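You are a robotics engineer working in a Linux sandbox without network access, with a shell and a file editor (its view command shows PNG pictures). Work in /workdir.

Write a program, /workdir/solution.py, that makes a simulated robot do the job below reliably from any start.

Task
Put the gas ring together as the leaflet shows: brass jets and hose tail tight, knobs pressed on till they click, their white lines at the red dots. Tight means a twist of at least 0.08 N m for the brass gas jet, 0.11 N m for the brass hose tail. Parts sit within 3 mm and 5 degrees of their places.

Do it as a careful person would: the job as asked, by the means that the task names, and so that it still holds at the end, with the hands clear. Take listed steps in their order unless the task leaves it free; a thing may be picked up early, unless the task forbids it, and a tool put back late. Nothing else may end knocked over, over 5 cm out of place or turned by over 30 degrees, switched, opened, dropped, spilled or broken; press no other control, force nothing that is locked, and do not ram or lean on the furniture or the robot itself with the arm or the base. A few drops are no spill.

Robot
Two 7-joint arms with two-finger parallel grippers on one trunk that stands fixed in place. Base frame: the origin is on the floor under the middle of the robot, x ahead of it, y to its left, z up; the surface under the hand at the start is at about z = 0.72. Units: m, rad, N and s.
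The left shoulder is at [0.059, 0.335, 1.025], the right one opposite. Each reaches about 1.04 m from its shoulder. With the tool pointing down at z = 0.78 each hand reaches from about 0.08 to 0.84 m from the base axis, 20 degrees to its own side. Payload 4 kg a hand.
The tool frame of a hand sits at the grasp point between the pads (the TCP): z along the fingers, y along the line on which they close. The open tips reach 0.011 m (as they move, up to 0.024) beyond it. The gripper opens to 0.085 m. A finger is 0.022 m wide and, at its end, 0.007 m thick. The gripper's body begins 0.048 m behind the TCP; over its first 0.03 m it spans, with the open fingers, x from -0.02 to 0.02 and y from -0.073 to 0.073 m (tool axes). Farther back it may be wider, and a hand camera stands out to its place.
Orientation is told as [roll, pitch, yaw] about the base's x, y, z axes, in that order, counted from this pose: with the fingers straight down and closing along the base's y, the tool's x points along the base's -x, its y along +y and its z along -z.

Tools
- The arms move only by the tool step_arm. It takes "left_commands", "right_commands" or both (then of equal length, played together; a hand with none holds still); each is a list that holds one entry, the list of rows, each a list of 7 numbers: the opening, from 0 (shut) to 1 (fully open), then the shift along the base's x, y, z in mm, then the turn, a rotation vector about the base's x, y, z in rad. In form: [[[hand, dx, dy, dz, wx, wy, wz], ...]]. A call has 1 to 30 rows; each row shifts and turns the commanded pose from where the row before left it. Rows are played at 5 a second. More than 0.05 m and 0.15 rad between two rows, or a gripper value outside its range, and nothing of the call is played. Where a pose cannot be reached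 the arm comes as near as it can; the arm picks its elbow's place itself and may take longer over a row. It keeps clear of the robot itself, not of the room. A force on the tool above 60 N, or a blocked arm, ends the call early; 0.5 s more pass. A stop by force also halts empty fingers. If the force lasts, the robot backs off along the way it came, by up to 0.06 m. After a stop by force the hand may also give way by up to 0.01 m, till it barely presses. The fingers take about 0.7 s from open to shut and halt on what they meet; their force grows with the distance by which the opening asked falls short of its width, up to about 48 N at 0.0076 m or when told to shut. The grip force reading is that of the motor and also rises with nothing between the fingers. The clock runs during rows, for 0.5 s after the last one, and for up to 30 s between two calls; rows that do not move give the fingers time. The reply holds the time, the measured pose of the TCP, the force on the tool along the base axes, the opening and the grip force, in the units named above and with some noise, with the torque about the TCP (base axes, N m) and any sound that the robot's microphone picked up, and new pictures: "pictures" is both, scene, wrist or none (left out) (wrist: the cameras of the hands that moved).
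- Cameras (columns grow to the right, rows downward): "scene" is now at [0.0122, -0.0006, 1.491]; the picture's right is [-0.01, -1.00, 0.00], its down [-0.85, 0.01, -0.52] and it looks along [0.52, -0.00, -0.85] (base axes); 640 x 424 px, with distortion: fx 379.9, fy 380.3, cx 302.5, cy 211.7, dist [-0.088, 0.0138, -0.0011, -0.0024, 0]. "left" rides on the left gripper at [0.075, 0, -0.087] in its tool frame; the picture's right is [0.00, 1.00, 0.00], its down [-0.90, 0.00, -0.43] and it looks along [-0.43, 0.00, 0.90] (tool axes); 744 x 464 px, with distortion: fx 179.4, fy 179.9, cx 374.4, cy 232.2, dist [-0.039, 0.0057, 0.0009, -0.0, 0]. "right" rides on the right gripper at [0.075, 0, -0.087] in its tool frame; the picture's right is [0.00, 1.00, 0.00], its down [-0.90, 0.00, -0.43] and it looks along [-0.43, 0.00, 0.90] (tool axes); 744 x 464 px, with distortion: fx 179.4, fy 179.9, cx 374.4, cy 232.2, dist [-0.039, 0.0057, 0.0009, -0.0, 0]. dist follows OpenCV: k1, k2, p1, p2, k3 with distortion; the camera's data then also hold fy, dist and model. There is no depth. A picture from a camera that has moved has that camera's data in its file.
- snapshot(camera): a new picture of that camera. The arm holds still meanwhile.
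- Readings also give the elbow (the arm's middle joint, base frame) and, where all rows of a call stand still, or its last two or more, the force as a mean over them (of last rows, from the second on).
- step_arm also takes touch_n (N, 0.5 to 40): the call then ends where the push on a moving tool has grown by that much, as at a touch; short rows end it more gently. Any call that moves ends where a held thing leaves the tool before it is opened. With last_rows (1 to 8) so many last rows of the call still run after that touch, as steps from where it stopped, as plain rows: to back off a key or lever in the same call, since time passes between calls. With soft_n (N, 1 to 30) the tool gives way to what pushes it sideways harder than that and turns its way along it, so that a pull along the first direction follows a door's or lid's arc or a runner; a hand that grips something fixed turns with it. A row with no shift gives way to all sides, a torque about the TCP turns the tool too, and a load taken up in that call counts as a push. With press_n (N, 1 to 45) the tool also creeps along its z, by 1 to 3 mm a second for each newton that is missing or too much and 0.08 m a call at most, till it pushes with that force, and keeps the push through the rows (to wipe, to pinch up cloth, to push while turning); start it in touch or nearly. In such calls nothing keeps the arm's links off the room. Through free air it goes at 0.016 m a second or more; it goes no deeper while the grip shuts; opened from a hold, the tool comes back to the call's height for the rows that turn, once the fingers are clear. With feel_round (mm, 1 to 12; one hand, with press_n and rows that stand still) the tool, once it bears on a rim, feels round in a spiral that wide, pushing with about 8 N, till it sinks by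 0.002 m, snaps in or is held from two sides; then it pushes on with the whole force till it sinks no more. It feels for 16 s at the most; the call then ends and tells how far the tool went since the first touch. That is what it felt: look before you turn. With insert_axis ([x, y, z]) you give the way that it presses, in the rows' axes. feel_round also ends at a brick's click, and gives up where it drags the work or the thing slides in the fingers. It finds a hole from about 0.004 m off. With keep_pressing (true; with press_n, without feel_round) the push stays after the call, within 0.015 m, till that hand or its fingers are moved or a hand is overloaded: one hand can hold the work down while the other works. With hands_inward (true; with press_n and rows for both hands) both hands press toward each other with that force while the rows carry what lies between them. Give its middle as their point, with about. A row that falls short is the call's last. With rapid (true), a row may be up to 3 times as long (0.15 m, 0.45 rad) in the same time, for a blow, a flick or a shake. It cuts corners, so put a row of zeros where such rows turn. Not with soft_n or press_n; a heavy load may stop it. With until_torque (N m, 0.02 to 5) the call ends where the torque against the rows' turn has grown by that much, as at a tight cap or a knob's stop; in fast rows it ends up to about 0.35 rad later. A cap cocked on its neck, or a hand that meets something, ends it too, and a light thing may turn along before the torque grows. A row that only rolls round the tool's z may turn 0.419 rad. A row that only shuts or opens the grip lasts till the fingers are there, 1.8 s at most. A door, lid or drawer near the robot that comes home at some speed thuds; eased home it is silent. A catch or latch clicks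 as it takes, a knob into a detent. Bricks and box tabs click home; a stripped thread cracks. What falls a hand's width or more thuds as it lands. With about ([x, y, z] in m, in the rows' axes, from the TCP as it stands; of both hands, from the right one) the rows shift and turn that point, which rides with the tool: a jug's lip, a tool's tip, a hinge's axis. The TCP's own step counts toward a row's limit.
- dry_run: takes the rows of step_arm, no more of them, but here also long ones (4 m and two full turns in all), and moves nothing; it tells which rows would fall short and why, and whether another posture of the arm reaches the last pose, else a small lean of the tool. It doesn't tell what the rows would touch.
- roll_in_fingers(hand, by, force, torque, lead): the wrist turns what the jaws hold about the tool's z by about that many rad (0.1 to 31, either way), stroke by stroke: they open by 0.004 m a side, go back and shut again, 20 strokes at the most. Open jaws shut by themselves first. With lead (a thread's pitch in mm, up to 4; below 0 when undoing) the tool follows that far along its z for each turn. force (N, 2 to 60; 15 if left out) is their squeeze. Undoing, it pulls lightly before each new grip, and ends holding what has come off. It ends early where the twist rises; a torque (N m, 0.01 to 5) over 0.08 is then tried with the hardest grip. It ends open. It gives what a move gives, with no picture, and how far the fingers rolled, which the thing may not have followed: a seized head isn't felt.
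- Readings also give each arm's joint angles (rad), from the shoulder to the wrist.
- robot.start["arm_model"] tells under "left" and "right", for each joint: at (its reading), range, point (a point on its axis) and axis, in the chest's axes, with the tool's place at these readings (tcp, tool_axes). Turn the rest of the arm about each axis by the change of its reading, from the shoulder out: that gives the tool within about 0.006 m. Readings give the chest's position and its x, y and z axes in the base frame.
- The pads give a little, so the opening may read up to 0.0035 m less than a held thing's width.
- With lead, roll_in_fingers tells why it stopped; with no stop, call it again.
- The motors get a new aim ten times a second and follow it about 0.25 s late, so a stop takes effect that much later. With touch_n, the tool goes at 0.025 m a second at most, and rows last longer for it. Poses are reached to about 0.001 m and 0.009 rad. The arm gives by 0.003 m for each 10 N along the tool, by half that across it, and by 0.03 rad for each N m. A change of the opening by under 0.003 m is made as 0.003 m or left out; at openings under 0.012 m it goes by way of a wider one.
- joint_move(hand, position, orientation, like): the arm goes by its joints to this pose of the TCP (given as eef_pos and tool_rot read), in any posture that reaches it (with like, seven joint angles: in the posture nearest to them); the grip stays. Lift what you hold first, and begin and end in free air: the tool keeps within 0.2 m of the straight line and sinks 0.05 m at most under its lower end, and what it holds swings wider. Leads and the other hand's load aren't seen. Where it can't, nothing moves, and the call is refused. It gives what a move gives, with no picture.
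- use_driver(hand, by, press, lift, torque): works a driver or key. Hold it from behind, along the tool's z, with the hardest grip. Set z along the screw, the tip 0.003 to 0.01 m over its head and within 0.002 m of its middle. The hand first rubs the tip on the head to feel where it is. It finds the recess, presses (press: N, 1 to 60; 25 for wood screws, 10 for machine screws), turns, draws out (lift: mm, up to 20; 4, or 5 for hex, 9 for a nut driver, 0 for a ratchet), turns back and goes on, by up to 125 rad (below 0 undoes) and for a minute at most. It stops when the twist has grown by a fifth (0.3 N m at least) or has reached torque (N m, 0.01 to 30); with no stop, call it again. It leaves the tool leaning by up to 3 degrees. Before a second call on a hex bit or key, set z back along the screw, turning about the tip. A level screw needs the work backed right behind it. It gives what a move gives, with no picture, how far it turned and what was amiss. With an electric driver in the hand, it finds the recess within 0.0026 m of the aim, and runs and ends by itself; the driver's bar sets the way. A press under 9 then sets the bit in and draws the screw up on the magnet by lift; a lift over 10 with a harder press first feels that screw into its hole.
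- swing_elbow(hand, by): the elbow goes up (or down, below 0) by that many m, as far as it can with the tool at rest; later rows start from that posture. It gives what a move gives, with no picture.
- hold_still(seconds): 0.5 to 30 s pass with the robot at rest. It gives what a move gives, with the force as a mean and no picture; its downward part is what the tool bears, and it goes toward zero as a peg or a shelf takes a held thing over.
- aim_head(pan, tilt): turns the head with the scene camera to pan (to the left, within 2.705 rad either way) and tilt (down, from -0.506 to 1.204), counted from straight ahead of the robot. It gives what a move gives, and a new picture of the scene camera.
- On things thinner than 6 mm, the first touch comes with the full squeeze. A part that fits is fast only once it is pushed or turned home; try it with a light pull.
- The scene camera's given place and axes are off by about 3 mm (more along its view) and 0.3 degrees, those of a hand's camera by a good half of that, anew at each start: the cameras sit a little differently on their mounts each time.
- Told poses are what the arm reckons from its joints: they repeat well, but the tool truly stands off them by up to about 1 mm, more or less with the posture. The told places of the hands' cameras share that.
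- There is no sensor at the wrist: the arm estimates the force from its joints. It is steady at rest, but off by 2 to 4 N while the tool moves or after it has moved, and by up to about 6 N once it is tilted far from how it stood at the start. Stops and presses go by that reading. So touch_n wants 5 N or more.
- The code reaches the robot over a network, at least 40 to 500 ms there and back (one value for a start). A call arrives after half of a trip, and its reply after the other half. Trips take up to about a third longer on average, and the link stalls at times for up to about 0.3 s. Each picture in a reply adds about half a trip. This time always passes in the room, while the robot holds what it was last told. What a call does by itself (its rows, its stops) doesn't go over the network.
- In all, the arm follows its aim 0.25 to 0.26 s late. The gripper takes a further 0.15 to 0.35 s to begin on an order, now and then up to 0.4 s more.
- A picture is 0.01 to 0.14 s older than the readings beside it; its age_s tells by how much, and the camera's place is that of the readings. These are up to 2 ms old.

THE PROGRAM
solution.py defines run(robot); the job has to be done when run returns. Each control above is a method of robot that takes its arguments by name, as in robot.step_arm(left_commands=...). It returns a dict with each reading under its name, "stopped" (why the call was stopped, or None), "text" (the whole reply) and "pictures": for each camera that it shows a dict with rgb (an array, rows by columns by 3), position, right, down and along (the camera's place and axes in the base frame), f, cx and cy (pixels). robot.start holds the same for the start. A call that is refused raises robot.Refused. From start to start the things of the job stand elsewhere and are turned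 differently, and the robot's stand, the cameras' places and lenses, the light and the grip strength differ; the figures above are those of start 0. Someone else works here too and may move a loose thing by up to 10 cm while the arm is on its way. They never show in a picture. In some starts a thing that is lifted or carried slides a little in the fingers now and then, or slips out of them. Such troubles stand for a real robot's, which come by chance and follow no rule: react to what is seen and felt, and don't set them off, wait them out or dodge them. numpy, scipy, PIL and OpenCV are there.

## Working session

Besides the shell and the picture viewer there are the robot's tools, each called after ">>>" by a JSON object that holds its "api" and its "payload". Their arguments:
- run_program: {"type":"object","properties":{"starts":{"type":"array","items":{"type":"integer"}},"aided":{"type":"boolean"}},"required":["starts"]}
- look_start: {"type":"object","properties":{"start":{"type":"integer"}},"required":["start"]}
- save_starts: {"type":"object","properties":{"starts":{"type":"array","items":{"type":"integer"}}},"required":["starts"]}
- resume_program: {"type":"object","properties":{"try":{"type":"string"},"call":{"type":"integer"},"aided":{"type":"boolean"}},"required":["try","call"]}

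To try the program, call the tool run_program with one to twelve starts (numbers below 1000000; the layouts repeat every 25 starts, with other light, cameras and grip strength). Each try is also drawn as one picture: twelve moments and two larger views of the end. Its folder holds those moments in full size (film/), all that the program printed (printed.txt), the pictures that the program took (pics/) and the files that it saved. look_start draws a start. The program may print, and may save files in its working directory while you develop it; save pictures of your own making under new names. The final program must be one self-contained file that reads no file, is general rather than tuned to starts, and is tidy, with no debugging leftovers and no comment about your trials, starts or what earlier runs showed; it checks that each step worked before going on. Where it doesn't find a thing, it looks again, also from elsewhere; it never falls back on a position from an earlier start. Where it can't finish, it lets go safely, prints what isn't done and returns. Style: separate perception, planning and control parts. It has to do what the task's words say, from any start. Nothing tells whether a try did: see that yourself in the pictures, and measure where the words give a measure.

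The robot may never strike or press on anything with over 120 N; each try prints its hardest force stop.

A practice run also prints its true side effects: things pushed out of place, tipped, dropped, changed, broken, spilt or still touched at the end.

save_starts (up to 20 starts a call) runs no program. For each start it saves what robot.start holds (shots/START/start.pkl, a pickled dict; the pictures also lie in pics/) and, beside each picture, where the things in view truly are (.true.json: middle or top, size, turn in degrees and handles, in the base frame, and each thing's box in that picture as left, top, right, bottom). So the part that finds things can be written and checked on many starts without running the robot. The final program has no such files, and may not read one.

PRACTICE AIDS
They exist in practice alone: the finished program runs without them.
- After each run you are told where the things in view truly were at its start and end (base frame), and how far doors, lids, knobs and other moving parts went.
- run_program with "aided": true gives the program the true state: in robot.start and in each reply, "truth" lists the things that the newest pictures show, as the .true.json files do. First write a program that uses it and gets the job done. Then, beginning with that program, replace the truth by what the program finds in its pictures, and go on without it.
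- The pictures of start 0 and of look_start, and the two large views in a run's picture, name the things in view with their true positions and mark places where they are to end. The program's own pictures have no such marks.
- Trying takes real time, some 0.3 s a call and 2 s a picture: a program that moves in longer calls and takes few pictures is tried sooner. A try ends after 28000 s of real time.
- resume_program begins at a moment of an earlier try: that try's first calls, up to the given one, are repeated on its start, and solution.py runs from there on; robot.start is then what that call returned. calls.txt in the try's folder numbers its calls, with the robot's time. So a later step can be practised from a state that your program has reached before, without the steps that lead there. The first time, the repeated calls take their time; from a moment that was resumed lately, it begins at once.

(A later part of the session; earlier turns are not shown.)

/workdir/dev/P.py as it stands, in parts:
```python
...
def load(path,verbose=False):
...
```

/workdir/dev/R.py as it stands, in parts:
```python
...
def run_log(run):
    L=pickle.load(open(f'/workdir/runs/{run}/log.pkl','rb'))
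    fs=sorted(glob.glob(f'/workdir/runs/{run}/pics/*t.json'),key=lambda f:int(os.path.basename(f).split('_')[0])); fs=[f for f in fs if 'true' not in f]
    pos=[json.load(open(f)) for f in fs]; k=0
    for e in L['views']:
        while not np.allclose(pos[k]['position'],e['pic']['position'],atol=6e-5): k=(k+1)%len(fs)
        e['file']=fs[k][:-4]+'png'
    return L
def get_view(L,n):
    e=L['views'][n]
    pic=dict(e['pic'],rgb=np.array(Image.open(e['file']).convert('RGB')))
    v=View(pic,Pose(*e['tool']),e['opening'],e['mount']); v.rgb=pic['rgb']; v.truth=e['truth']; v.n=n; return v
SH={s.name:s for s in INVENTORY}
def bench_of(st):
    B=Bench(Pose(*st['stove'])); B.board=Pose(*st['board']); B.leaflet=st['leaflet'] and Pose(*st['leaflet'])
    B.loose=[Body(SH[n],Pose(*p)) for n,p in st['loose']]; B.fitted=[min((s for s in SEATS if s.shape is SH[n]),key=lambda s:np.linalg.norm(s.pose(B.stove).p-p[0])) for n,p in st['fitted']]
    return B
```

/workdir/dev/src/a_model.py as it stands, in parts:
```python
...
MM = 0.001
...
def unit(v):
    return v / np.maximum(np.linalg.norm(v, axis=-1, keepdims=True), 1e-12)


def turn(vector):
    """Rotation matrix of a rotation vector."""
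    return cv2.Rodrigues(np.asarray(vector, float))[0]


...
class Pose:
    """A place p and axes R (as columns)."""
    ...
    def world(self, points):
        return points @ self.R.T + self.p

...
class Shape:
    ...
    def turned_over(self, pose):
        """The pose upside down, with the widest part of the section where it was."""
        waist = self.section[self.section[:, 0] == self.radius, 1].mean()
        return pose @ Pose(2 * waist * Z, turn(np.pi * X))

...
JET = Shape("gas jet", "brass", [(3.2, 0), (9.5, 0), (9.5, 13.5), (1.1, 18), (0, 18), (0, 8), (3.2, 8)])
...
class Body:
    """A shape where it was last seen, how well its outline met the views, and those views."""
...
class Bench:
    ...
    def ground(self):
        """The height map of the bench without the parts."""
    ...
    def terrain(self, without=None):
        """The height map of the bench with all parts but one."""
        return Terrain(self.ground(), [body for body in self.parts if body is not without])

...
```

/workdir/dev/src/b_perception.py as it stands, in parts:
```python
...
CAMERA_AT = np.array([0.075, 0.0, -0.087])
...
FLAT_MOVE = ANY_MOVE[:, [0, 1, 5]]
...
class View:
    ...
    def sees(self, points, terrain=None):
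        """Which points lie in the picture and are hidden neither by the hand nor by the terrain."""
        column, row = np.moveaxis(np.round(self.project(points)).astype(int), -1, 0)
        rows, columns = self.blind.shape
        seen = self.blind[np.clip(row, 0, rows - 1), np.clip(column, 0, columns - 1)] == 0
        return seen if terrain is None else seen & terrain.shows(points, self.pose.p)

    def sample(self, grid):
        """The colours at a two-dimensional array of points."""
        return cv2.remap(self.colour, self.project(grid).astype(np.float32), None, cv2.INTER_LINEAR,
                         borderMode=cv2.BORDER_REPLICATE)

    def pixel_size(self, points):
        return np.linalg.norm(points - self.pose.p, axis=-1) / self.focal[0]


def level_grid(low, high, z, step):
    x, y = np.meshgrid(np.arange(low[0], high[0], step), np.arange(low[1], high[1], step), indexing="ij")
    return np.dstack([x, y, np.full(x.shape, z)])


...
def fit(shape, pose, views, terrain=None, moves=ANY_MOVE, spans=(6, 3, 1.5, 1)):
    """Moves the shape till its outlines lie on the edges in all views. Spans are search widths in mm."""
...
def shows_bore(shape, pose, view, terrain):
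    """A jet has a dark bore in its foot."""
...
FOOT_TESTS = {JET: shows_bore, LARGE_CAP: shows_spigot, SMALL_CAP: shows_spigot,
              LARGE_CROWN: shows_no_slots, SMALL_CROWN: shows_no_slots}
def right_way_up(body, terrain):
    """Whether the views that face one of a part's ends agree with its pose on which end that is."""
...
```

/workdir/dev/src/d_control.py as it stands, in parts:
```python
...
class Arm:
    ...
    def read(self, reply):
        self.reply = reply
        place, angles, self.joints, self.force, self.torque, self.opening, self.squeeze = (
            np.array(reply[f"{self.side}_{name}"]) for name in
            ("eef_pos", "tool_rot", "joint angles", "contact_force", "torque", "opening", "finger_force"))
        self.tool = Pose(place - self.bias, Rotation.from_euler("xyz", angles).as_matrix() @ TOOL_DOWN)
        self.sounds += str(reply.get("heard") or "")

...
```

```bash
cd /workdir; cat dev/src/e_job.py; cat dev/hooks.py dev/R.py dev/t37.py
```

```text
# ======================================================================================
# Job
# ======================================================================================

MAX_STEPS = 20
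MAX_FASTENING_TRIES = 3
TWIST_MARGIN = 0.08
# Where a point is to lie in the tool's frame for each kind of view.
WIDE_VIEW = np.array([0.03, 0, 0.14])
SEARCH_VIEW = np.array([0.06, 0, 0.13])
CALIBRATION_VIEW = np.array([0.03, 0, 0.075])
PLUMB_VIEW = np.array([0.075, 0, 0.06])
CLOSE_PAIRS = np.array([[(0.045, -0.07, 0.05), (0.045, 0.07, 0.05)], [(0.1, 0, 0.05), (0, 0, 0.06)]])
SWEEP_YAWS = np.radians([25, 160, 95])


class Unfinished(Exception):
    """The job can't go on."""


class Job:
    def __init__(self, robot):
        self.arms = {side: Arm(robot, side) for side in SIDES}
        left, right = self.arms.values()
        left.partner, right.partner = right, left
        self.working = set(SIDES)
        self.bench = None

    # ------------------------------------------------------------ sharing the bench between the arms

    def terrain(self):
        """The bench's height map; till the parts are found, a level that nothing rises above."""
        return self.bench.terrain() if self.bench and self.bench.parts else Terrain(ROUGH_TABLE_Z + 0.08)

    def park(self, side):
        self.arms[side].park(self.terrain())
        self.working.discard(side)

    def use(self, side):
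        """The arm of that side, with the other one out of its way."""
        for other in self.working - {side}:
            self.park(other)
        self.working.add(side)
        return self.arms[side]

    def postures(self):
        return {side: arm.posture() for side, arm in self.arms.items()}

    def side_for(self, point):
        """The arm that is at work if it has the point in easy reach, else the nearer one."""
        return min(SIDES, key=lambda side: np.linalg.norm(self.arms[side].chain.shoulder - point) - 0.1 * (side in self.working))

    def clear_hands(self):
        """Frees the hands that are at work and takes them away from the bench."""
        for side in list(self.working):
            with contextlib.suppress(Hindered):
                self.arms[side].get_free()
                self.park(side)

    # ------------------------------------------------------------ looking for the stove

    def look_from(self, arm, poses, opening):
        views, terrain = [], self.terrain()
        for pose in poses:
            if route(arm.posture(MOVING_RESERVE), pose, terrain):
                views.append(arm.travel(pose, terrain, opening, look=True))
        return views

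    def look_at(self, point, offsets, side=None):
        arm, terrain = self.use(side or self.side_for(point)), self.terrain()
        screen = self.bench.ground() if self.bench else terrain
        poses = viewpoints(arm.posture(), point, offsets, terrain, screen)
        if not poses:
            arm.park(terrain)
            poses = viewpoints(arm.posture(), point, offsets, terrain, screen)
        return self.look_from(arm, poses, None)

    def locate_stove(self, views, z):
        """The stove's rough pose, from these views or else from over the bench; or None."""
        stove = find_stove(views, z)
        for x, y in itertools.product((0.6, 0.5, 0.7), (0.08, -0.08, 0.22, -0.22)):
            stove = stove or find_stove(self.look_at(np.array([x, y, z]), [WIDE_VIEW], "left" if y > 0 else "right"), z)
        return stove

    def calibrate_arm(self, side):
        """Views the red dots from all round. Returns those views and the stove's pose as this arm sees it."""
        arm, sign = self.use(side), SIDES[side]
        tour = np.radians([(20, 28, 50), (20, 0, 0), (110, 0, 0), (200, 0, 0), (280, 0, 0), (190, 22, -20)])
        for _ in range(3):
            stove = self.bench.stove
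            poses = [viewpoint(arm.chain, stove.world(RED_DOTS.mean(0)), CALIBRATION_VIEW, sign * yaw, self.terrain(), lean, sign * aside)
                     for yaw, lean, aside in tour]
            views = self.look_from(arm, poses, FULL_OPENING)
            result = calibrate(views, stove)
            if result:
                arm.mount, stove = result
                return views, stove
            self.bench.stove = self.locate_stove(views[-1:], stove.p[2]) or stove
        raise Unfinished("the stove's red dots can't be made out")

    def inspect_stove(self, rough):
        """The stove's pose from a view over each dot, on the side away from its knob; or None."""
        side = self.side_for(rough.world(RED_DOTS.mean(0)))
        points = rough.world(RED_DOTS + 0.02 * Y)
        return measure_stove([view for point in points for view in self.look_at(point, [PLUMB_VIEW], side)], rough)

    def check_stove(self):
        """Measures the stove, which stands loose, and follows it if it has been shifted."""
        known = self.bench.stove
        stove, doubt = self.inspect_stove(known), MM
        if not stove:
            rough = self.locate_stove(self.look_at(known.world(RED_DOTS[0]), [WIDE_VIEW]), known.p[2]) or known
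            stove = self.inspect_stove(rough)
            stove, doubt = (stove, doubt) if stove else (rough, 3 * MM)
        if np.abs(stove.world(RED_DOTS) - known.world(RED_DOTS)).max() > doubt:
            self.bench.move_stove(stove)

    # ------------------------------------------------------------ looking for the parts

    def sweep(self, yaw):
        """Wide views over the whole bench, each half by its own arm."""
        views = []
        for side, sign in SIDES.items():
            arm, poses = self.use(side), []
            for row, (x, lean) in enumerate(((0.165, 25), (0.035, 10), (-0.125, 0))):
                for y in (0.07, 0.23, 0.39)[::-1 if row % 2 else 1]:
                    point = self.bench.board.p + (x, sign * y, 0)
                    poses.append(viewpoint(arm.chain, point, WIDE_VIEW, sign * yaw, self.terrain(), np.radians(lean)))
            views += self.look_from(arm, poses, 0)
        return views

    def survey(self):
        """Calibrates both cameras, then finds the stove, the board, the leaflet and the parts."""
        left, right = self.arms.values()
        stove = self.locate_stove([left.view(), right.view()], ROUGH_TABLE_Z + BOARD_HEIGHT + STOVE_HEIGHT)
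        if not stove:
            raise Unfinished("the stove isn't in sight")
        bench = self.bench = Bench(stove)
        for side, arm in self.arms.items():
            arm.wall_y, arm.parking = bench.wall_y, parking_pose(side, bench.board.p[1])
        self.park("left")
        stove = self.calibrate_arm("right")[1]
        views, bench.stove = self.calibrate_arm("left")
        bench.board = bench.stove @ upright(BOARD_AT)
        if np.linalg.norm(stove.p - bench.stove.p) < 0.004:
            right.bias = stove.p - bench.stove.p
            right.read(right.reply)
        views += self.sweep(SWEEP_YAWS[0])
        bench.board = find_board(views, bench)
        bench.leaflet = find_leaflet(views, bench)
        self.take_stock(views)

    def take_stock(self, views):
        """Finds the parts, from other sides too if some are missing. A doubtful one counts only after a close look."""
        bench, shapes = self.bench, [seat.shape for seat in SEATS]
        for yaw in [None, *SWEEP_YAWS[1:]]:
            views = views if yaw is None else views[-18:] + self.sweep(yaw)
            bench.loose = []
            bench.loose = find_parts(shapes, views, bench, search_grids(bench, bench.board.p, 1), 8)
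            bench.loose = [body for body in bench.loose if body.score > GOOD_SCORE or self.inspect(body)]
            if len(bench.loose) == len(shapes):
                break

    def inspect(self, body, seat=None):
        """Measures a body from close views, and sees whether the stove has stayed. Tells whether the body is there.

        One that is thought to be in its seat is taken to be there unless another pose fits clearly better."""
        bench, shape, views, seated = self.bench, body.shape, [], bool(seat) and self.sits_on(body, seat)
        for pair in CLOSE_PAIRS:
            views += self.look_at(body.middle, pair)
            if not dots_in_place(views[-2:], bench.stove, bench.terrain()):
                self.check_stove()
            terrain = bench.terrain(without=body)
            seen = measure(shape, body.pose, views, terrain, seated)
            if seen.score < GOOD_SCORE or not seated and seen.pose.tilt > 0.01:
                other = recognise(shape, body.pose.world(shape.bulk), views + body.views, terrain)
                other = measure(shape, other.pose, views, terrain)
                seen = other if other.score > seen.score + SEATED_BONUS * seated else seen
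            if seen.score > GOOD_SCORE and seen.pose.tilt < 0.01:
                break
        body.pose, body.score, body.views = seen.pose if seen.score > POOR_SCORE else body.pose, seen.score, views
        return seen.score > (POOR_SCORE if seated else FAIR_SCORE)

    def likeliest(self, seat, views, centre, reach):
        """Takes a close look at what may be a seat's part in some views, till it is sure. Returns the best match."""
        bench, shape = self.bench, seat.shape
        guesses = find_parts([shape] * 3, views, bench, search_grids(bench, centre, reach), 5)
        guesses.append(measure(shape, seat.pose(bench.stove, seat.proud), views, bench.terrain(), seated=True))
        for guess in sorted(guesses, key=lambda body: -body.score):
            bench.loose.append(guess)
            try:
                if guess.score > 0.8 * POOR_SCORE and self.inspect(guess, seat) and guess.score > GOOD_SCORE:
                    return guess
            finally:
                bench.loose.remove(guess)
        return max(guesses, key=lambda body: body.score)

    def search(self, seat, lost):
        """Looks for a seat's part: round about where it was lost, and then all over the bench."""
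        bench, best = self.bench, Body(seat.shape, seat.pose(self.bench.stove), 0.0)
        bench.loose = [body for body in bench.loose if body is not lost]
        if lost:
            headroom = max(2 * seat.shape.size - 0.05, 0)
            centre = np.array([np.clip(lost.middle[0], 0.52, 0.8), lost.middle[1], bench.board.p[2] + headroom])
            views = [view for x, y in ((-1, -1), (-1, 1), (1, 1), (1, -1))
                     for view in self.look_at(centre + (0.06 * x, 0.07 * y, 0), [SEARCH_VIEW], self.side_for(centre))]
            best = self.likeliest(seat, views, lost.middle, 0.13 + seat.shape.size)
        for yaw, enough in zip(SWEEP_YAWS, (GOOD_SCORE, FAIR_SCORE, FAIR_SCORE)):
            if best.score < enough:
                best = max(best, self.likeliest(seat, self.sweep(yaw), bench.board.p, 1), key=lambda body: body.score)
        if best.score < POOR_SCORE:
            raise Unfinished(f"the {seat.name} can't be found")
        bench.loose.append(best)
        return best

    def part_for(self, seat):
        """Of the loose parts of the seat's kind, the one at the seat, else the one farthest to the seat's side."""
        place = seat.pose(self.bench.stove).p
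        return max((body for body in self.bench.loose if body.shape is seat.shape), default=None,
                   key=lambda body: (np.linalg.norm(body.pose.p - place) < 0.03, body.pose.p[1] * np.sign(seat.at[1])))

    def sits_on(self, body, seat):
        """Whether a part is in its seat, or on its thread over it."""
        miss = seat.pose(self.bench.stove).inverse() @ body.pose
        spin = wrap(miss.yaw, body.shape.repeat) if body.shape.repeat else 0
        distance = np.linalg.norm(miss.p - Z * np.clip(miss.p[2], 0, seat.proud))
        return distance < 2.5 * MM and miss.tilt < np.radians(10 if seat.twist else 4) and abs(spin) < np.radians(3)

    # ------------------------------------------------------------ handling

    def carry(self, body, seat, moves, aside):
        """Makes a part's next move toward its seat, and notes it with the earlier moves unless the part slips.
        If the part won't go there it is put back, and the stove is checked."""
        move = plan_move(body, seat.pose(self.bench.stove, seat.proud), self.postures(), self.bench, moves, aside)
        if not move:
            raise Hindered("no arm can take it as it lies")
        moves.append(move)
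        arm, grips, terrain = self.use(move.side), move.grips, self.bench.terrain(without=body)
        view = arm.travel(backed_off(move.pick), self.terrain(), grips.opening, look=True)
        seen = confirm(body, view, terrain)
        if not seen:
            raise Hindered("it isn't where it was")
        body.pose, body.views = seen.pose, []
        arm.take(body, move.hold, grips.width)
        delivered = arm.deliver(move.goal, terrain, move.to_seat)
        set_down = delivered or arm.deliver(seen.pose, terrain)
        body.pose = move.goal if delivered and move.to_seat else arm.tool @ arm.load.pose
        if not arm.holds():
            moves.pop()
            raise Slipped("it slips from the fingers")
        if not set_down:
            raise Hindered("it is caught")
        arm.let_go(grips.release)
        if not delivered:
            self.check_stove()

    def tighten(self, body, seat):
        pose, terrain = seat.pose(self.bench.stove), self.bench.terrain(without=body)
        stroke = plan_stroke(body.shape, pose, self.postures(), terrain)
        if not stroke:
            raise Hindered(f"no arm can turn the {seat.name}")
        arm, grips = self.use(stroke.side), stroke.grips
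        arm.travel(backed_off(stroke.start), self.terrain(), grips.opening)
        tight = arm.screw(stroke, pose.p, seat.proud, seat.twist + TWIST_MARGIN)
        arm.let_go(grips.release)
        return tight

    def press_home(self, body, seat):
        top = body.pose.world(Z * body.shape.height)
        arm = self.use(self.side_for(top))
        tool = plan_press(top, arm.posture(), self.terrain())
        if not tool:
            raise Hindered(f"the arm can't get over the {seat.name}")
        arm.travel(backed_off(tool, 0.03), self.terrain(), 0)
        clicked = arm.press(tool)
        arm.let_go(0)
        return clicked

    def recheck(self):
        """Sees that the parts that lie exposed on the burners still sit in their seats, and seats them again if not."""
        for seat in self.bench.exposed:
            self.bench.fitted.remove(seat)
            self.bench.loose.append(Body(seat.shape, seat.pose(self.bench.stove)))
            self.fit_part(seat)

    def place(self, seat):
        """Brings a part to its seat, by way of other places if need be, and looks at it after each move.

        A part that has fallen into its seat is taken up and set down properly. After a fall or a failed seating
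        the part is first taken off the burners, and what it may have knocked out of place there is put right."""
        body, moves, trouble = self.part_for(seat), [], "it doesn't stay in its place"
        measured = body and body.pose.tilt < 0.01 and not self.sits_on(body, seat)
        lost, fallen, mishap = not body, False, False
        for _ in range(MAX_STEPS):
            try:
                if lost or not (measured or self.inspect(body, seat)):
                    body = self.search(seat, body)
                if self.sits_on(body, seat) and not fallen:
                    return body
                if mishap and not self.bench.lies_on_exposed(body):
                    self.recheck()
                    mishap = False
                self.carry(body, seat, moves, aside=mishap)
                lost, fallen, mishap = False, False, mishap or moves[-1].to_seat
            except Hindered as hindrance:
                slipped = isinstance(hindrance, Slipped)
                trouble, lost, fallen, mishap = hindrance, True, fallen or slipped, mishap or slipped
                self.clear_hands()
            measured = False
        raise Unfinished(f"the {seat.name} can't be placed: {trouble}")

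    def fit_part(self, seat):
        """Places a part and, if it is of that kind, screws or presses it home."""
        fasten = self.tighten if seat.twist else self.press_home if seat.clicks else None
        for _ in range(MAX_FASTENING_TRIES):
            body, fast = self.place(seat), not fasten
            if fasten:
                try:
                    fast = fasten(body, seat)
                    self.check_stove()
                except Hindered:
                    self.clear_hands()
            if fast:
                self.bench.loose.remove(body)
                self.bench.fitted.append(seat)
                return
        raise Unfinished(f"the {seat.name} can't be fastened")

    def work(self):
        self.survey()
        for seat in SEATS:
            self.fit_part(seat)

    def undone(self):
        return [seat.name for seat in SEATS if not self.bench or seat not in self.bench.fitted]


def run(robot):
    job = Job(robot)
    try:
        job.work()
        print("The gas ring is put together.")
    except (Unfinished, Hindered) as reason:
        print(f"Stopped, because {reason}. Not fitted:", ", ".join(job.undone()))
    finally:
        job.clear_hands()


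# ======================= development hooks =======================
import pickle as _pk, time as _tm, traceback as _tb, os as _os
np.set_printoptions(precision=1, suppress=True, linewidth=220)
_S = dict(job=None, clock=0, truth=[], views=[], calls=0)
_LOG = open('log.txt', 'w')
def _p(*a, loud=False):
    line = f"[{_S['calls']} {_S['clock']:.0f}] " + ' '.join(str(x) for x in a)
    _LOG.write(line + '\n'); _LOG.flush()
    if loud: print(line)
_PLAIN = ('clock', 'left_', 'right_', 'chest', 'head pan', 'left joints allow', 'right joints allow', 'stops so')
class _Robot:
    def __init__(s, r): s._r = r; s.start = r.start; s.Refused = r.Refused
    def __getattr__(s, n):
        f = getattr(s._r, n)
        def call(**kw):
            d = f(**kw); _S['calls'] += 1; _S['clock'] = d.get('clock', _S['clock'])
            if d.get('truth') and d.get('pictures'): _S['truth'] = d['truth']
            h = kw.get('hand') or ('left' if 'left_commands' in kw else 'right')
            ex = [l[:200] for l in d['text'].split('\n') if l and not l.startswith(_PLAIN)]
            o = {k: (len(v[0]) if k.endswith('commands') else v) for k, v in kw.items()}
            if d.get('heard'): _p('HEARD', d['heard'])
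            if d['stopped'] and 'force on the tool' not in d['stopped']: _p('STOP', d['stopped'][:110])
            if h + '_eef_pos' in d:
                _p('   ', n, o, np.array(d[h + '_eef_pos']) * 1000, d[h + '_tool_rot'], 'F', d[h + '_contact_force'], 'T', d[h + '_torque'], 'o', d[h + '_opening'], d[h + '_finger_force'], 'q', d[h + '_joint angles'], '!' + str(d['stopped']) if d['stopped'] else '', ex or '')
            return d
        return call
def _true(body):
    l = [t for t in _S['truth'] if body.shape.name in t['name'] and 'size' in t]
    if not l: return ''
    t = min(l, key=lambda t: np.linalg.norm(body.middle - t['centre']))
    s = f"TRUE err {(body.middle - t['centre']) * 1000} tilt {t['tilt']} yaw {t['yaw']} z {t['foot_top_z']}"
    if body.shape.repeat: s += ' spinerr %.0f' % np.degrees(wrap(body.pose.yaw - np.radians(t['yaw'] + (180 if body.shape is KNOB else 45)), body.shape.repeat))
    return s
def _d(b): return 'None' if b is None else f"{b.shape.name} {b.middle * 1000} tilt {np.degrees(b.pose.tilt):.0f} yaw {np.degrees(b.pose.yaw):.0f} score {b.score:.2f} {_true(b)}"
def _wrap(owner, name, after=None, before=None):
    f = owner[name] if isinstance(owner, dict) else getattr(owner, name)
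    def g(*a, **k):
        if before: before(*a, **k)
        try: r = f(*a, **k)
        except Exception as e:
            _p('EXC in', name, repr(e)[:100]); raise
        if after: after(r, *a, **k)
        return r
    if isinstance(owner, dict): owner[name] = g
    else: setattr(owner, name, g)
_G = globals()
def _tilt(t): return round(float(np.degrees(np.arccos(np.clip(-t.z[2], -1, 1)))))
def _keep(v, arm):
    v.n = len(_S['views'])
    _S['views'].append(dict(call=_S['calls'], side=arm.side, pic={k: x for k, x in arm.reply['pictures'][arm.side].items() if k != 'rgb'}, tool=(arm.tool.p, arm.tool.R), opening=float(arm.opening), mount=arm.mount, truth=_S['truth']))
_wrap(Arm, 'view', _keep)
def _vs(b): return [v.n for v in b.views]
_wrap(_G, 'calibrate', lambda r, *a: _p('calibrate', r and (r[0] * 1000, r[1].p * 1000, round(np.degrees(r[1].yaw), 2))))
_wrap(_G, 'find_parts', lambda r, sh, *a: (_p('find_parts', len(r), 'of', len(sh), loud=len(r) != len(sh) > 3), [_p('  ', _d(b)[:90]) for b in r]))
_wrap(_G, 'confirm', lambda r, b, v, t: _p('confirm view', v.n, _d(r), 'moved', r and (r.middle - b.middle) * 1000))
_wrap(_G, 'plan_move', lambda m, b, *a: _p('plan', b.shape.name, m and (m.side, round(m.grips.width * 1000), _tilt(b.pose @ m.hold), _tilt(m.goal @ m.hold), 'seat' if m.to_seat else (m.goal.p * 1000, round(np.degrees(m.goal.tilt))))))
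_wrap(_G, 'plan_stroke', lambda k, *a: _p('stroke', k and (k.side, _tilt(k.start), round(np.degrees(k.angle)))))
_wrap(Job, 'inspect', lambda r, j, b, *a: _p('inspect', r, _vs(b), _d(b)))
_wrap(Job, 'sits_on', lambda r, j, b, s: r and _p('sits_on', s.name, r, (s.pose(j.bench.stove).inverse() @ b.pose).p * 1000))
_wrap(Arm, 'deliver', lambda r, a, g, *k: _p('deliver', r, 'off', ((a.tool @ a.load.pose).p - g.p) * 1000, 'o', a.opening))
_TW = []
_wrap(Arm, 'twist_round', lambda r, *a: _TW.append(r))
def _probed(r, *a):
    _p('probe %.2f' % r, np.round(100 * (np.array(_TW) - _TW[-1])).astype(int)); _TW.clear()
_wrap(Arm, 'resistance', _probed)
_wrap(Arm, 'screw', lambda r, *a: _p('screw', r, loud=not r))
_wrap(Arm, 'press', lambda r, *a: _p('press', r, loud=not r))
_wrap(Arm, 'draw_out'); _wrap(Arm, 'take'); _wrap(Arm, 'reach'); _wrap(Arm, 'travel'); _wrap(Job, 'carry')
_wrap(_G, 'measure_stove', lambda r, v, s: _p('measure_stove', r and ((r.p - s.p) * 1000, round(np.degrees(r.yaw - s.yaw), 2)), loud=not r))
_wrap(_G, 'dots_in_place', lambda r, v, s, t: _p('dots', r, [[d if d is None else ((d - p) * 1000)[:2] for d in ds] for ds, p in zip(dots_in(v, s, t), s.world(RED_DOTS))], loud=not r))
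_wrap(Bench, 'move_stove', lambda r, b, s: _p('STOVE now', s.p * 1000, np.degrees(s.yaw)))
_wrap(Job, 'sweep', None, lambda j, y: _p('SWEEP', loud=_S['calls'] > 60))
_wrap(Job, 'recheck', lambda r, j: _p('recheck done'), lambda j: _p('RECHECK', [s.name for s in j.bench.exposed]))
_wrap(Job, 'take_stock', None, lambda j, v: _p('take_stock'))
def _pose(p): return p and (p.p, p.R)
def _state(j):
    b = j.bench
    return dict(stove=_pose(b.stove), board=_pose(b.board), leaflet=_pose(b.leaflet), loose=[(x.shape.name, _pose(x.pose)) for x in b.loose], fitted=[(x.shape.name, _pose(x.pose(b.stove))) for x in b.fitted],
                arms={h: (a.mount, a.bias, a.joints, _pose(a.tool)) for h, a in j.arms.items()}, to_do=j.undone(), working=set(j.working), call=_S['calls'])
_STATES = []
def _step(j, s):
    _p('=====', s.name); _STATES.append(_state(j))
_wrap(Job, 'fit_part', None, _step)
def _searching(j, s, b):
    _p('SEARCH', s.name, b and b.middle * 1000)
    st = _state(j); st['loose'] = [(x.shape.name, _pose(x.pose)) for x in j.bench.loose if x is not b]
    _STATES.append(dict(st, search=dict(seat=s.name, last=b and _pose(b.pose), first_view=len(_S['views']))))
_wrap(Job, 'search', lambda r, j, s, b: _p('FOUND', _d(r)), _searching)
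def _planning(b, seat, P, bench, earlier, aside):
    _S['plan'] = dict(_state(_S['job']), plan=dict(index=bench.loose.index(b), seat=_pose(seat)))
_wrap(_G, 'plan_move', lambda m, *a: m or _STATES.append(_S['plan']), _planning)
_wrap(Job, '__init__', lambda r, j, *a: _S.update(job=j))
_run = run
def run(robot):
    try: _run(_Robot(robot))
    except Exception: _p(_tb.format_exc(), loud=True)
    _p('end; cpu %.0f' % _tm.process_time(), 'rss', __import__('resource').getrusage(0).ru_maxrss // 1000, loud=True)
    _pk.dump(dict(views=_S['views'], states=_STATES, model=robot.start.get('arm_model')), open('log.pkl', 'wb'))
# load views of a run made with hooks
exec(open('/workdir/dev/P.py').read())
import json
from PIL import Image
def run_log(run):
    L=pickle.load(open(f'/workdir/runs/{run}/log.pkl','rb'))
    fs=sorted(glob.glob(f'/workdir/runs/{run}/pics/*t.json'),key=lambda f:int(os.path.basename(f).split('_')[0])); fs=[f for f in fs if 'true' not in f]
    pos=[json.load(open(f)) for f in fs]; k=0
    for e in L['views']:
        while not np.allclose(pos[k]['position'],e['pic']['position'],atol=6e-5): k=(k+1)%len(fs)
        e['file']=fs[k][:-4]+'png'
    return L
def get_view(L,n):
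    e=L['views'][n]
    pic=dict(e['pic'],rgb=np.array(Image.open(e['file']).convert('RGB')))
    v=View(pic,Pose(*e['tool']),e['opening'],e['mount']); v.rgb=pic['rgb']; v.truth=e['truth']; v.n=n; return v
SH={s.name:s for s in INVENTORY}
def bench_of(st):
    B=Bench(Pose(*st['stove'])); B.board=Pose(*st['board']); B.leaflet=st['leaflet'] and Pose(*st['leaflet'])
    B.loose=[Body(SH[n],Pose(*p)) for n,p in st['loose']]; B.fitted=[min((s for s in SEATS if s.shape is SH[n]),key=lambda s:np.linalg.norm(s.pose(B.stove).p-p[0])) for n,p in st['fitted']]
    return B
# planner on the states where no plan was found
exec(open('dev/R.py').read())
CHEST=Pose(np.array([0,0,1.025]),np.eye(3))
def postures(L,st,B):
    P={}
    for h in SIDES:
        m,bias,q,tool=st['arms'][h]; o='right' if h=='left' else 'left'
        P[h]=Posture(Chain(L['model'][h],CHEST),q,Pose(*tool),B.wall_y,parking_pose(o,B.board.p[1]).p,PLANNING_RESERVE)
    return P
tl=lambda p:round(np.degrees(np.arccos(min(1,-p.z[2]))))
def chain_of(b,seat,P,B):
    for k in range(4):
        t0=time.time(); m=plan_move(b,seat,P,B,[],False)
        print('   ',m and (m.side,round(m.grips.width*1000),'lean',round(np.degrees(angle_between(m.hold.z,-Z))),tl(m.pick),tl(m.goal@m.hold),'seat' if m.to_seat else round(np.degrees(m.goal.tilt)),(m.goal.p*1000).round()),'%.0fs'%(time.time()-t0),flush=True)
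        if not m or m.to_seat: break
        b.pose=B.terrain(without=b).rest(b.shape,m.goal if m.goal.tilt>np.radians(OVERTURNED[b.shape][1]+1) else upright(m.goal.p))
if __name__=='__main__':
  for run in sys.argv[1:]:
    L=pickle.load(open(f'runs/{run}/log.pkl','rb')); seen=[]
    for st in L['states']:
        if 'plan' not in st: continue
        B=bench_of(st); b=B.loose[st['plan']['index']]
        if any(np.linalg.norm(b.middle-p)<.01 for p in seen): continue
        seen.append(b.middle); print(run,st['call'],b.shape.name,(b.middle*1000).round(),round(np.degrees(b.pose.tilt)),b.pose.z)
        chain_of(b,Pose(*st['plan']['seat']),postures(L,st,B),B)
```

```bash
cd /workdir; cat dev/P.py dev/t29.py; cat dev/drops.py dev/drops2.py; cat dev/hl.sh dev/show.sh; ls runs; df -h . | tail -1
```

```text
# dev helpers on top of the sources
import sys,pickle,time,glob,os; sys.path.insert(0,'/workdir/dev')
for f in sorted(glob.glob('/workdir/dev/src/*.py')): exec(compile(open(f).read(),f,'exec'))
import util
INVENTORY={x.shape:sum(y.shape is x.shape for y in SEATS) for x in SEATS}
np.set_printoptions(precision=2,suppress=True,linewidth=200)
def mkview(e,mount=np.zeros(6),bias=np.zeros(3)):
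    h=e['hand']; r=e['read']
    if h=='scene': v=View(e['pic'])
    else: v=View(e['pic'],Pose(np.array(r[h+'_eef_pos'])-bias,Rotation.from_euler('xyz',r[h+'_tool_rot']).as_matrix()@TOOL_DOWN),r[h+'_opening'],mount)
    v.tag=e['tag']; v.side=h; v.rgb=e['pic']['rgb']; return v
def shape_of(t): return ([s for s in INVENTORY if s.name in t['name']] or [None])[0]
def load(path,verbose=False):
    L=pickle.load(open(path,'rb')); T={}
    for e in L:
        for t in e['truth'] or []:
            if 'size' in t: T[(t['name'],tuple(t['centre']))]=t
    V=[mkview(e) for e in L]; st=find_stove([v for v in V if v.tag=='survey0'],.772); cal={}
    for h in SIDES: cal[h]=calibrate([v for v in V if v.side==h and v.tag=='cal'],st)
    if verbose: print('stove',st.p*1000,[(h,c[0]*1000,c[1].p*1000,round(np.degrees(c[1].yaw),2)) for h,c in cal.items()])
    st=cal['left'][1]
    V=[mkview(e,cal[e['hand']][0],cal[e['hand']][1].p-st.p) if e['hand'] in cal else mkview(e) for e in L]
    board=Body(BOARD,st@upright([-.038,0,-STOVE_HEIGHT])); ter=Terrain(st.p[2]-STOVE_HEIGHT-BOARD_HEIGHT,[board]+stove_bodies(st))
    return V,[t for t in T.values() if shape_of(t)],st,ter,T
def cam(s):
    c=util.Cam.__new__(util.Cam); c.p=s.pose.p; c.R=s.pose.R.T; c.K=np.array([[s.focal[0],0,s.centre[0]],[0,s.focal[1],s.centre[1]],[0,0,1]]); c.D=s.lens; c.rgb=getattr(s,'rgb',None)
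    if c.rgb is None: c.rgb=np.clip(s.colour-10,0,255).astype(np.uint8)
    return c
def overlay(b,v,ter=None,px=200,pad=.008,txt=None):
    im,pr=util.view(cam(v),b.middle,b.shape.size+pad,px,gam=.8); P,n,outer=outline(b.shape,b.pose,v,ter)
    util.draw(im,pr(P[outer]),(0,255,0)); util.draw(im,pr(P[~outer]),(255,0,255))
    if txt: cv2.putText(im,txt,(2,12),0,.42,(255,255,255))
    return im
# survey regression on logged runs
exec(open('dev/R.py').read())
runs=sorted(os.path.basename(os.path.dirname(f)) for f in glob.glob('runs/01[3-9]*/log.pkl'))
for run in runs[int(sys.argv[1])::2]:
    L=run_log(run)
    if not L['states']: continue
    st=L['states'][0]; B=bench_of(st); B.loose=[]
    ns=[n for n,e in enumerate(L['views']) if e['call']<=st['call']]
    V=[get_view(L,n) for n in ns if n>=8][:24]
    [v.set_mount(st["arms"]["left"][0]) for v in V[:6]]; T={}
    for v in V:
        for t in v.truth:
            if 'size' in t and shape_of(t): T[(t['name'],tuple(np.round(t['centre'],2)))]=t
    t0=time.time(); f=find_parts([s.shape for s in SEATS],V,B,search_grids(B,B.board.p,1),3); out=[]
    for b in f:
        t=min((t for t in T.values() if shape_of(t) is b.shape),key=lambda t:np.linalg.norm(b.middle-t['centre']))
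        e=np.linalg.norm(b.middle-t['centre'])*1000; dt=abs(np.degrees(b.pose.tilt)-t['tilt'])
        if e>3 or dt>8 or b.score<.47: out.append(f"{b.shape.name} e{e:.0f} t{np.degrees(b.pose.tilt):.0f}/{t['tilt']} s{b.score:.2f}")
    print(run,len(f),'%.0fs'%(time.time()-t0),out,flush=True)


# ======================= practice: let parts go on the way, to exercise the recovery =======================
_RNG = np.random.default_rng()
_DROP = dict(armed=False, events=[], count=0)
_deliver0, _move0 = Arm.deliver, Arm.move
def _deliver(a, goal, terrain, into_seat=False):
    _DROP['armed'] = _DROP['count'] < 2 and _RNG.random() < (0.8, 0.3)[_DROP['count']] and not _DROP['events']
    _DROP['events'].clear()
    try: return _deliver0(a, goal, terrain, into_seat)
    finally: _DROP['armed'] = False
def _move(a, poses, look=False):
    if not (_DROP['armed'] and a.load and len(poses) > 3): return _move0(a, poses, look)
    _DROP['armed'] = False; _DROP['count'] += 1
    poses = between(a.tool, poses[0]) + poses[1:]
    k = int(_RNG.integers(min(2, len(poses) - 2), min(8, len(poses) - 1))); poses = poses[:k + 3]
    rows = [[0.0 if i < k else min(1.0, (a.opening + 0.03) / 0.085), *((y.p - x.p) / MM).tolist(), *turn_of(y.R @ x.R.T).tolist()] for i, (x, y) in enumerate(zip([a.tool] + poses, poses))]
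    rows += [[rows[-1][0]] + [0.0] * 6] * 2
    while rows:
        a.call(a.robot.step_arm, **{f"{a.side}_commands": [rows[-30:] if len(rows) <= 30 else rows[:len(rows) - 20]]}); rows = [] if len(rows) <= 30 else rows[-20:]
    _p('DROP', a.load.shape.name, 'row', k, 'at', (a.tool @ a.load.pose).p * 1000)
    a.asked = rows[0][0] if rows else min(0.085, float(a.opening))
    _DROP['events'].append(1)
    raise Hindered('dropped')
Arm.deliver, Arm.move = _deliver, _move
Job.tighten = lambda j, b, s: True
MAX_STEPS = 12
_SEATS = list(SEATS)
def _work(j):
    j.survey(); skip = set()
    for seat in _SEATS:
        if seat in skip: continue
        _DROP['count'] = 0
        try: j.fit_part(seat)
        except (Unfinished, Hindered) as e:
            _p('GAVE UP', repr(e), loud=True); j.clear_hands()
            if seat.shape in (DISH, THROAT, LARGE_CROWN, SMALL_CROWN):
                skip |= {s for s in SEATS if s.name.split()[0] == seat.name.split()[0] and s.shape is not SUPPORT}
Job.work = _work


# ======================= practice: let parts go on the way, to exercise the recovery =======================
_RNG = np.random.default_rng()
_DROP = dict(armed=False, events=[], count=0)
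_deliver0, _move0 = Arm.deliver, Arm.move
def _deliver(a, goal, terrain, into_seat=False):
    _DROP['armed'] = _DROP['count'] < 1 and into_seat and a.load.shape is not DISH and not _DROP['events']
    _DROP['events'].clear()
    try: return _deliver0(a, goal, terrain, into_seat)
    finally: _DROP['armed'] = False
def _move(a, poses, look=False):
    if not (_DROP['armed'] and a.load and len(poses) > 3): return _move0(a, poses, look)
    _DROP['armed'] = False; _DROP['count'] += 1
    poses = between(a.tool, poses[0]) + poses[1:]
    k = int(max(1, len(poses) - _RNG.integers(1, 6))); poses = poses[:k + 3]
    rows = [[0.0 if i < k else min(1.0, (a.opening + 0.03) / 0.085), *((y.p - x.p) / MM).tolist(), *turn_of(y.R @ x.R.T).tolist()] for i, (x, y) in enumerate(zip([a.tool] + poses, poses))]
    rows += [[rows[-1][0]] + [0.0] * 6] * 2
    while rows:
        a.call(a.robot.step_arm, **{f"{a.side}_commands": [rows[-30:] if len(rows) <= 30 else rows[:len(rows) - 20]]}); rows = [] if len(rows) <= 30 else rows[-20:]
    _p('DROP', a.load.shape.name, 'row', k, 'at', (a.tool @ a.load.pose).p * 1000)
    a.asked = rows[0][0] if rows else min(0.085, float(a.opening))
    _DROP['events'].append(1)
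    raise Hindered('dropped')
Arm.deliver, Arm.move = _deliver, _move
Job.tighten = lambda j, b, s: True
MAX_STEPS = 12
_SEATS = SEATS[5:]
def _work(j):
    j.survey(); skip = set()
    for seat in _SEATS:
        if seat in skip: continue
        _DROP['count'] = 0
        try: j.fit_part(seat)
        except (Unfinished, Hindered) as e:
            _p('GAVE UP', repr(e), loud=True); j.clear_hands()
            if seat.shape in (DISH, THROAT, LARGE_CROWN, SMALL_CROWN):
                skip |= {s for s in SEATS if s.name.split()[0] == seat.name.split()[0] and s.shape is not SUPPORT}
Job.work = _work
hl () 
{ 
    grep -v '^\[[0-9]* [0-9]*\]     ' runs/$1/log.txt | awk -F'[][ ]' -v a=$2 -v b=$3 '$2>=a && $2<=b' | grep -v 'dots True\|EXC in carry\|EXC in travel Hindered(.dropped' | sed -E 's/ +/ /g; s/array//g' | cut -c1-${4:-170}
}
#!/bin/sh
# show.sh run from to [width]
awk -F'[][ ]' -v a=$2 -v b=$3 '$2>=a && $2<=b' /workdir/runs/$1/log.txt | sed -E "s/'(left|right)_commands'/\1/; s/step_arm //; s/ +/ /g" | cut -c1-${4:-200}
002_start1
004_start1
005_start2
006_start2
007_start2
008_start2
009_start2
010_start3
011_start0
011_start17
011_start19
011_start4
012_start2
013_start1
013_start17
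013_start19
013_start2
013_start21
013_start4
014_start26
014_start27
014_start41
014_start42
014_start44
014_start46
015_start103
015_start106
015_start112
015_start113
015_start122
015_start46
016_start104
016_start107
016_start108
016_start109
016_start111
016_start112
017_start100
017_start105
017_start132
017_start133
017_start134
017_start137
018_start110
018_start114
018_start115
018_start118
018_start120
018_start123
019_start124
019_start135
019_start136
019_start139
019_start140
019_start143
/dev/vda        252G  6.1G   76G   8% /
```

```bash
cd /workdir; cat dev/t32.py; echo ------; cat dev/t23.py; echo -----; cat dev/t20.py
```

```text
# first plans for all lying / tilted parts in the logged surveys: the grip's depth and lean
exec(open('dev/R.py').read())
runs=sorted(os.path.basename(os.path.dirname(f)) for f in glob.glob('runs/01[4-9]*/log.pkl'))
for run in runs[int(sys.argv[1])::2]:
    L=pickle.load(open(f'runs/{run}/log.pkl','rb'))
    if not L['states']: continue
    st=L['states'][0]; B=bench_of(st)
    chest=Pose(np.array([0,0,1.025]),np.eye(3)); P={}
    for h in SIDES:
        ch=Chain(L['model'][h],chest); o=parking_pose('left' if h=='right' else 'right',B.board.p[1])
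        P[h]=Posture(ch,st['arms'][h][2],Pose(*st['arms'][h][3]),B.wall_y,o.p,PLANNING_RESERVE)
    for b in list(B.loose):
        if b.pose.tilt<.8: continue
        seat=[s for s in SEATS if s.shape is b.shape][0]; out=[]
        for n in range(4):
            m=plan_move(b,seat.pose(B.stove,seat.proud),P,B,[],False)
            if not m: out.append(None); break
            w,lo,hi=np.array(GRIP_BANDS[b.shape])*MM; x,_,z=m.hold.local(Z*(lo+hi)/2)
            out.append((round(np.degrees(angle_between(m.hold.z,-Z))),round((tip_reach(w)-z)*1000,1),round(x*1000),'seat' if m.to_seat else round(np.degrees(m.goal.tilt))))
            if m.to_seat: break
            b.pose=B.terrain(without=b).rest(b.shape,m.goal)
        print(run,b.shape.name,out,flush=True)
------
exec(open('dev/Q.py').read())
for i in [int(a) for a in sys.argv[1:]]:
    L,st,B,b,seat,t,V,W=setup(i); P=postures(L,st,B); t0=time.time()
    m=plan_move(b,seat.pose(B.stove,seat.proud),P,B,[],False); t1=time.time()-t0
    ter=B.terrain(without=b); tl=lambda p:round(np.degrees(np.arccos(min(1,-p.z[2]))))
    print(i,b.shape.name,(B.stove.local(b.middle)*1000).round(),'tilt',round(np.degrees(b.pose.tilt)),t['tilt'],'score %.2f'%b.score,'picks',[int(np.isfinite(pick_costs(b.shape,b.pose,P,ter,r)).sum()) for r in (1,.5,0)],m and (m.side,m.to_seat,tl(m.pick),tl(m.goal@m.hold),round(np.degrees(m.goal.tilt)),(m.goal.p*1000).round()),'%.0fs'%t1,flush=True)
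-----
exec(open('dev/R.py').read())
def cases():
    out=[]
    for s in (104,107,108,109,111,112):
        L=run_log(f'016_start{s}')
        for st in L['states']:
            if 'drop' in st: out.append((s,L,st))
    return out
if __name__=='__main__':
    for i,(s,L,st) in enumerate(cases()):
        d=st['drop']; t=d['truth']; last=Pose(*d['last']).world(SH[d['shape']].middle)
        c=np.array(t['centre']); loc=Pose(*st['stove']).local(c)
        print(i,s,st['call'],d['shape'][:12].ljust(12),(loc*1000).round().astype(int),'tilt',t['tilt'],'moved',round(np.linalg.norm((c-last)[:2])*1000),'ok' if d['found'] else 'MISS',len(d['views']),len(d['close']))
```

```bash
cd /workdir; cat > dev/t38.py <<'EOF'
# foot tests on all close views with a plumb part, either way up
exec(open('dev/R.py').read())
import re, collections
runs=sorted(os.path.basename(os.path.dirname(f)) for f in glob.glob('runs/01[5-9]*/log.pkl'))
C=collections.Counter()
for run in runs[int(sys.argv[1])::2]:
    L=run_log(run)
    for line in open(f'runs/{run}/log.txt'):
        m=re.match(r'\[(\d+) \d+\] inspect \w+ \[([\d, ]+)\] ([a-z ]+) \[([^\]]+)\]',line)
        if not m: continue
        call,ns,shape,mid=int(m[1]),[int(x) for x in m[2].split(',')],SH[m[3]],np.array(m[4].split(),float)/1000
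        if shape not in FOOT_TESTS: continue
        sts=[s for s in L['states'] if s['call']<=call and 'stove' in s]
        if not sts: continue
        V=[get_view(L,n) for n in ns]
        l=[t for v in V for t in v.truth if shape.name in t['name'] and 'size' in t]
        if not l: continue
        t=min(l,key=lambda t:np.linalg.norm(mid-t['centre']))
        if np.linalg.norm(mid-t['centre'])>.012 or 3<t['tilt']<177: continue
        B=bench_of(sts[-1]); B.loose=[b for b in B.loose if b.shape is not shape]; ter=B.terrain()
        R=np.eye(3) if t['tilt']<90 else turn(np.pi*X)
        pose=fit(shape,Pose(np.array(t['centre'])-R@shape.middle,R),V,ter,FLAT_MOVE,spans=(3,1.5,1)).pose
        ok=right_way_up(Body(shape,pose,1,V),ter); ok2=right_way_up(Body(shape,shape.turned_over(pose),1,V),ter)
        C[(shape.name,t['tilt']>90,bool(ok),bool(ok2))]+=1
        if not ok or ok2: print(run,call,ns,shape.name,t['tilt'],(np.array(t['centre'])*1000).round(),ok,ok2,flush=True)
for k in sorted(C): print(k,C[k])
EOF
(python dev/t38.py 0 > /tmp/a0.txt 2>&1 &  python dev/t38.py 1 > /tmp/a1.txt 2>&1; wait); cat /tmp/a0.txt /tmp/a1.txt | cut -c1-150
```

```text
017_start132 158 [50, 51] gas jet 0 [717. 190. 798.] False True
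017_start134 238 [64, 65] gas jet 0 [717. -54. 798.] False False
('gas jet', False, False, False) 1
('gas jet', False, False, True) 1
('gas jet', False, True, False) 29
('large burner cap', False, True, False) 24
('large burner cap', True, True, False) 1
('large flame crown', False, True, False) 16
('small burner cap', False, True, False) 25
('small burner cap', True, True, False) 11
('small flame crown', False, True, False) 18
('small flame crown', True, True, False) 9
017_start133 198 [50, 51] gas jet 0 [717. -54. 798.] False True
018_start123 94 [51, 52] gas jet 0 [717.  40. 798.] False True
('gas jet', False, False, True) 2
('gas jet', False, True, False) 37
('gas jet', True, True, False) 1
('large burner cap', False, True, False) 28
('large burner cap', True, True, False) 2
('large flame crown', False, True, False) 21
('small burner cap', False, True, False) 27
('small burner cap', True, True, False) 2
('small flame crown', False, True, False) 23
('small flame crown', True, True, False) 1
```

```bash
cd /workdir; grep -n -A14 "def shows_bore" dev/src_ctx8b/b_perception.py; grep -n -B2 -A3 "shows_bore(" dev/src_ctx8b/b_perception.py | tail -20; cat > dev/t39.py <<'EOF'
exec(open('dev/R.py').read())
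import re
rows=[]
runs=sorted(os.path.basename(os.path.dirname(f)) for f in glob.glob('runs/01[3-9]*/log.pkl'))
out=[]
for run in runs:
    L=run_log(run)
    if not L['states']: continue
    ter=bench_of(L['states'][0]).ground()
    for n,e in enumerate(L['views']):
        if n<14: continue
        ts=[t for t in e['truth'] if 'gas jet' in t['name'] and 'size' in t and not 3<t['tilt']<177]
        p=Pose(*e['tool']).world(CAMERA_AT)
        ts=[t for t in ts if np.linalg.norm(p-t['centre'])<.26 and unit(p-t['centre'])[2]>.6]
        if not ts: continue
        v=None
        for t in ts:
            if t['tilt']<90 and (n%3 or n>66) and n not in (50,51,52,64,65): continue
            v=v or get_view(L,n)
            R=np.eye(3) if t['tilt']<90 else turn(np.pi*X)
            pose=Pose(np.array(t['centre'])-R@JET.middle,R)
            if not v.sees(pose.world(JET.sparse)).all(): continue
            b=fit(JET,pose,[v],ter,FLAT_MOVE,spans=(3,1.5,1))
            if b.score<.3: continue
            foot=b.pose if t['tilt']>90 else JET.turned_over(b.pose)
            grid=foot.world(level_grid((-.012,)*2,(.0122,)*2,0,.5*MM))
            out.append(dict(run=run,n=n,up=t['tilt']<90,px=v.pixel_size(pose.p)/MM,patch=v.sample(grid),old=shows_bore(JET,foot,v,ter),z=t['centre'][2],facing=unit(p-t['centre'])[2]))
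pickle.dump(out,open('dev/v/bores.pkl','wb'))
import collections
print(collections.Counter((o['up'],o['old'] if o['old'] is None else bool(o['old'])) for o in out))
EOF
time python dev/t39.py
```

```text
Counter({(True, False): 467, (False, True): 35, (True, True): 27, (True, None): 2})
real	0m18.201s
user	0m20.130s
sys	0m0.492s
```

```bash
cd /workdir; grep -n -i -B1 -A10 "bore" dev/src_ctx8b/b_perception.py | head -50; cat > /tmp/v.py <<'EOF'
import pickle,numpy as np,cv2
O=pickle.load(open('/workdir/dev/v/bores.pkl','rb'))
def tile(o):
    im=np.clip(o['patch']-10,0,255); im=(255*(im/im.max())**.8).astype(np.uint8)
    im=cv2.resize(im,(98,98),interpolation=cv2.INTER_LINEAR); cv2.putText(im,'%s %.1f'%(o['run'][9:],o['px']),(1,10),0,.35,(0,255,0)); return im
g=[[o for o in O if o['up'] and o['old']][:24],[o for o in O if not o['up']][:36],[o for o in O if o['up'] and o['old']==False][::20][:24]]
rows=[]
for l in g:
    T=[tile(o) for o in l]; T+=[np.zeros((98,98,3),np.uint8)]*(-len(T)%12)
    rows+=[np.hstack(T[k:k+12]) for k in range(0,len(T),12)]; rows.append(np.zeros((8,98*12,3),np.uint8))
cv2.imwrite('/workdir/dev/v/a.png',np.vstack(rows)[...,::-1])
EOF
python /tmp/v.py
```

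```text
276-
277:def bore_agrees(pose, views):
278:    """Whether a jet shows a dark bore at its foot and none at its top, in the views that face one of its ends."""
279-    face, votes = level_grid((-0.0045,) * 2, (0.005,) * 2, 0, MM), 0
280-    for view in views:
281-        facing = unit(view.pose.p - pose.p) @ pose.z
282-        grid = pose.world(face + Z * 0.0135 * (facing > 0))
283-        if abs(facing) > 0.6 and view.sees(grid).all():
284-            brightness = view.sample(grid).mean(2)
285:            bore = (brightness < 0.62 * np.percentile(brightness, 70)).mean() > 0.14
286:            votes += 1 if bore == (facing < 0) else -1
287-    return votes >= 0
288-
289-
290-def footing(body, terrain):
291-    """1 for a part at rest on the terrain; less where it is sunk in, or would fall or rock lower."""
292-    bulk = body.pose.world(body.shape.bulk)
293-    rocked = [body.pose.turned(way * tilt, bulk) for way in COMPASS for tilt in (0, 0.12, 0.25)]
294-    points = np.array([pose.world(body.shape.sparse) for pose in rocked])
295-    afloat = max(terrain.gap(points).max() - 1.5 * MM, 0)
296-    return np.exp(-afloat / 0.008) * (points[0, :, 2] - terrain.height(points[0], -terrain.CELL) > -3 * MM).mean()
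--
312-            body = flat
313:    right_way = shape is not JET or bore_agrees(body.pose, views)
314-    return Body(shape, with_spin(shape, body.pose, views), body.score * (1 if right_way else 0.5), views)
315-
316-
317-def confirm(body, view, terrain):
318-    """The body measured anew with one more close view, or None if that view doesn't show it there."""
319-    shape = body.shape
320-    seen = fit(shape, body.pose, [view], terrain, FLAT_MOVE, spans=(4, 2, 1, 1))
321-    if seen.score < POOR_SCORE or np.linalg.norm(np.cross(seen.middle - body.middle, unit(body.middle - view.pose.p))) > 0.004:
322-        return None
323-    views = body.views + [view]
```

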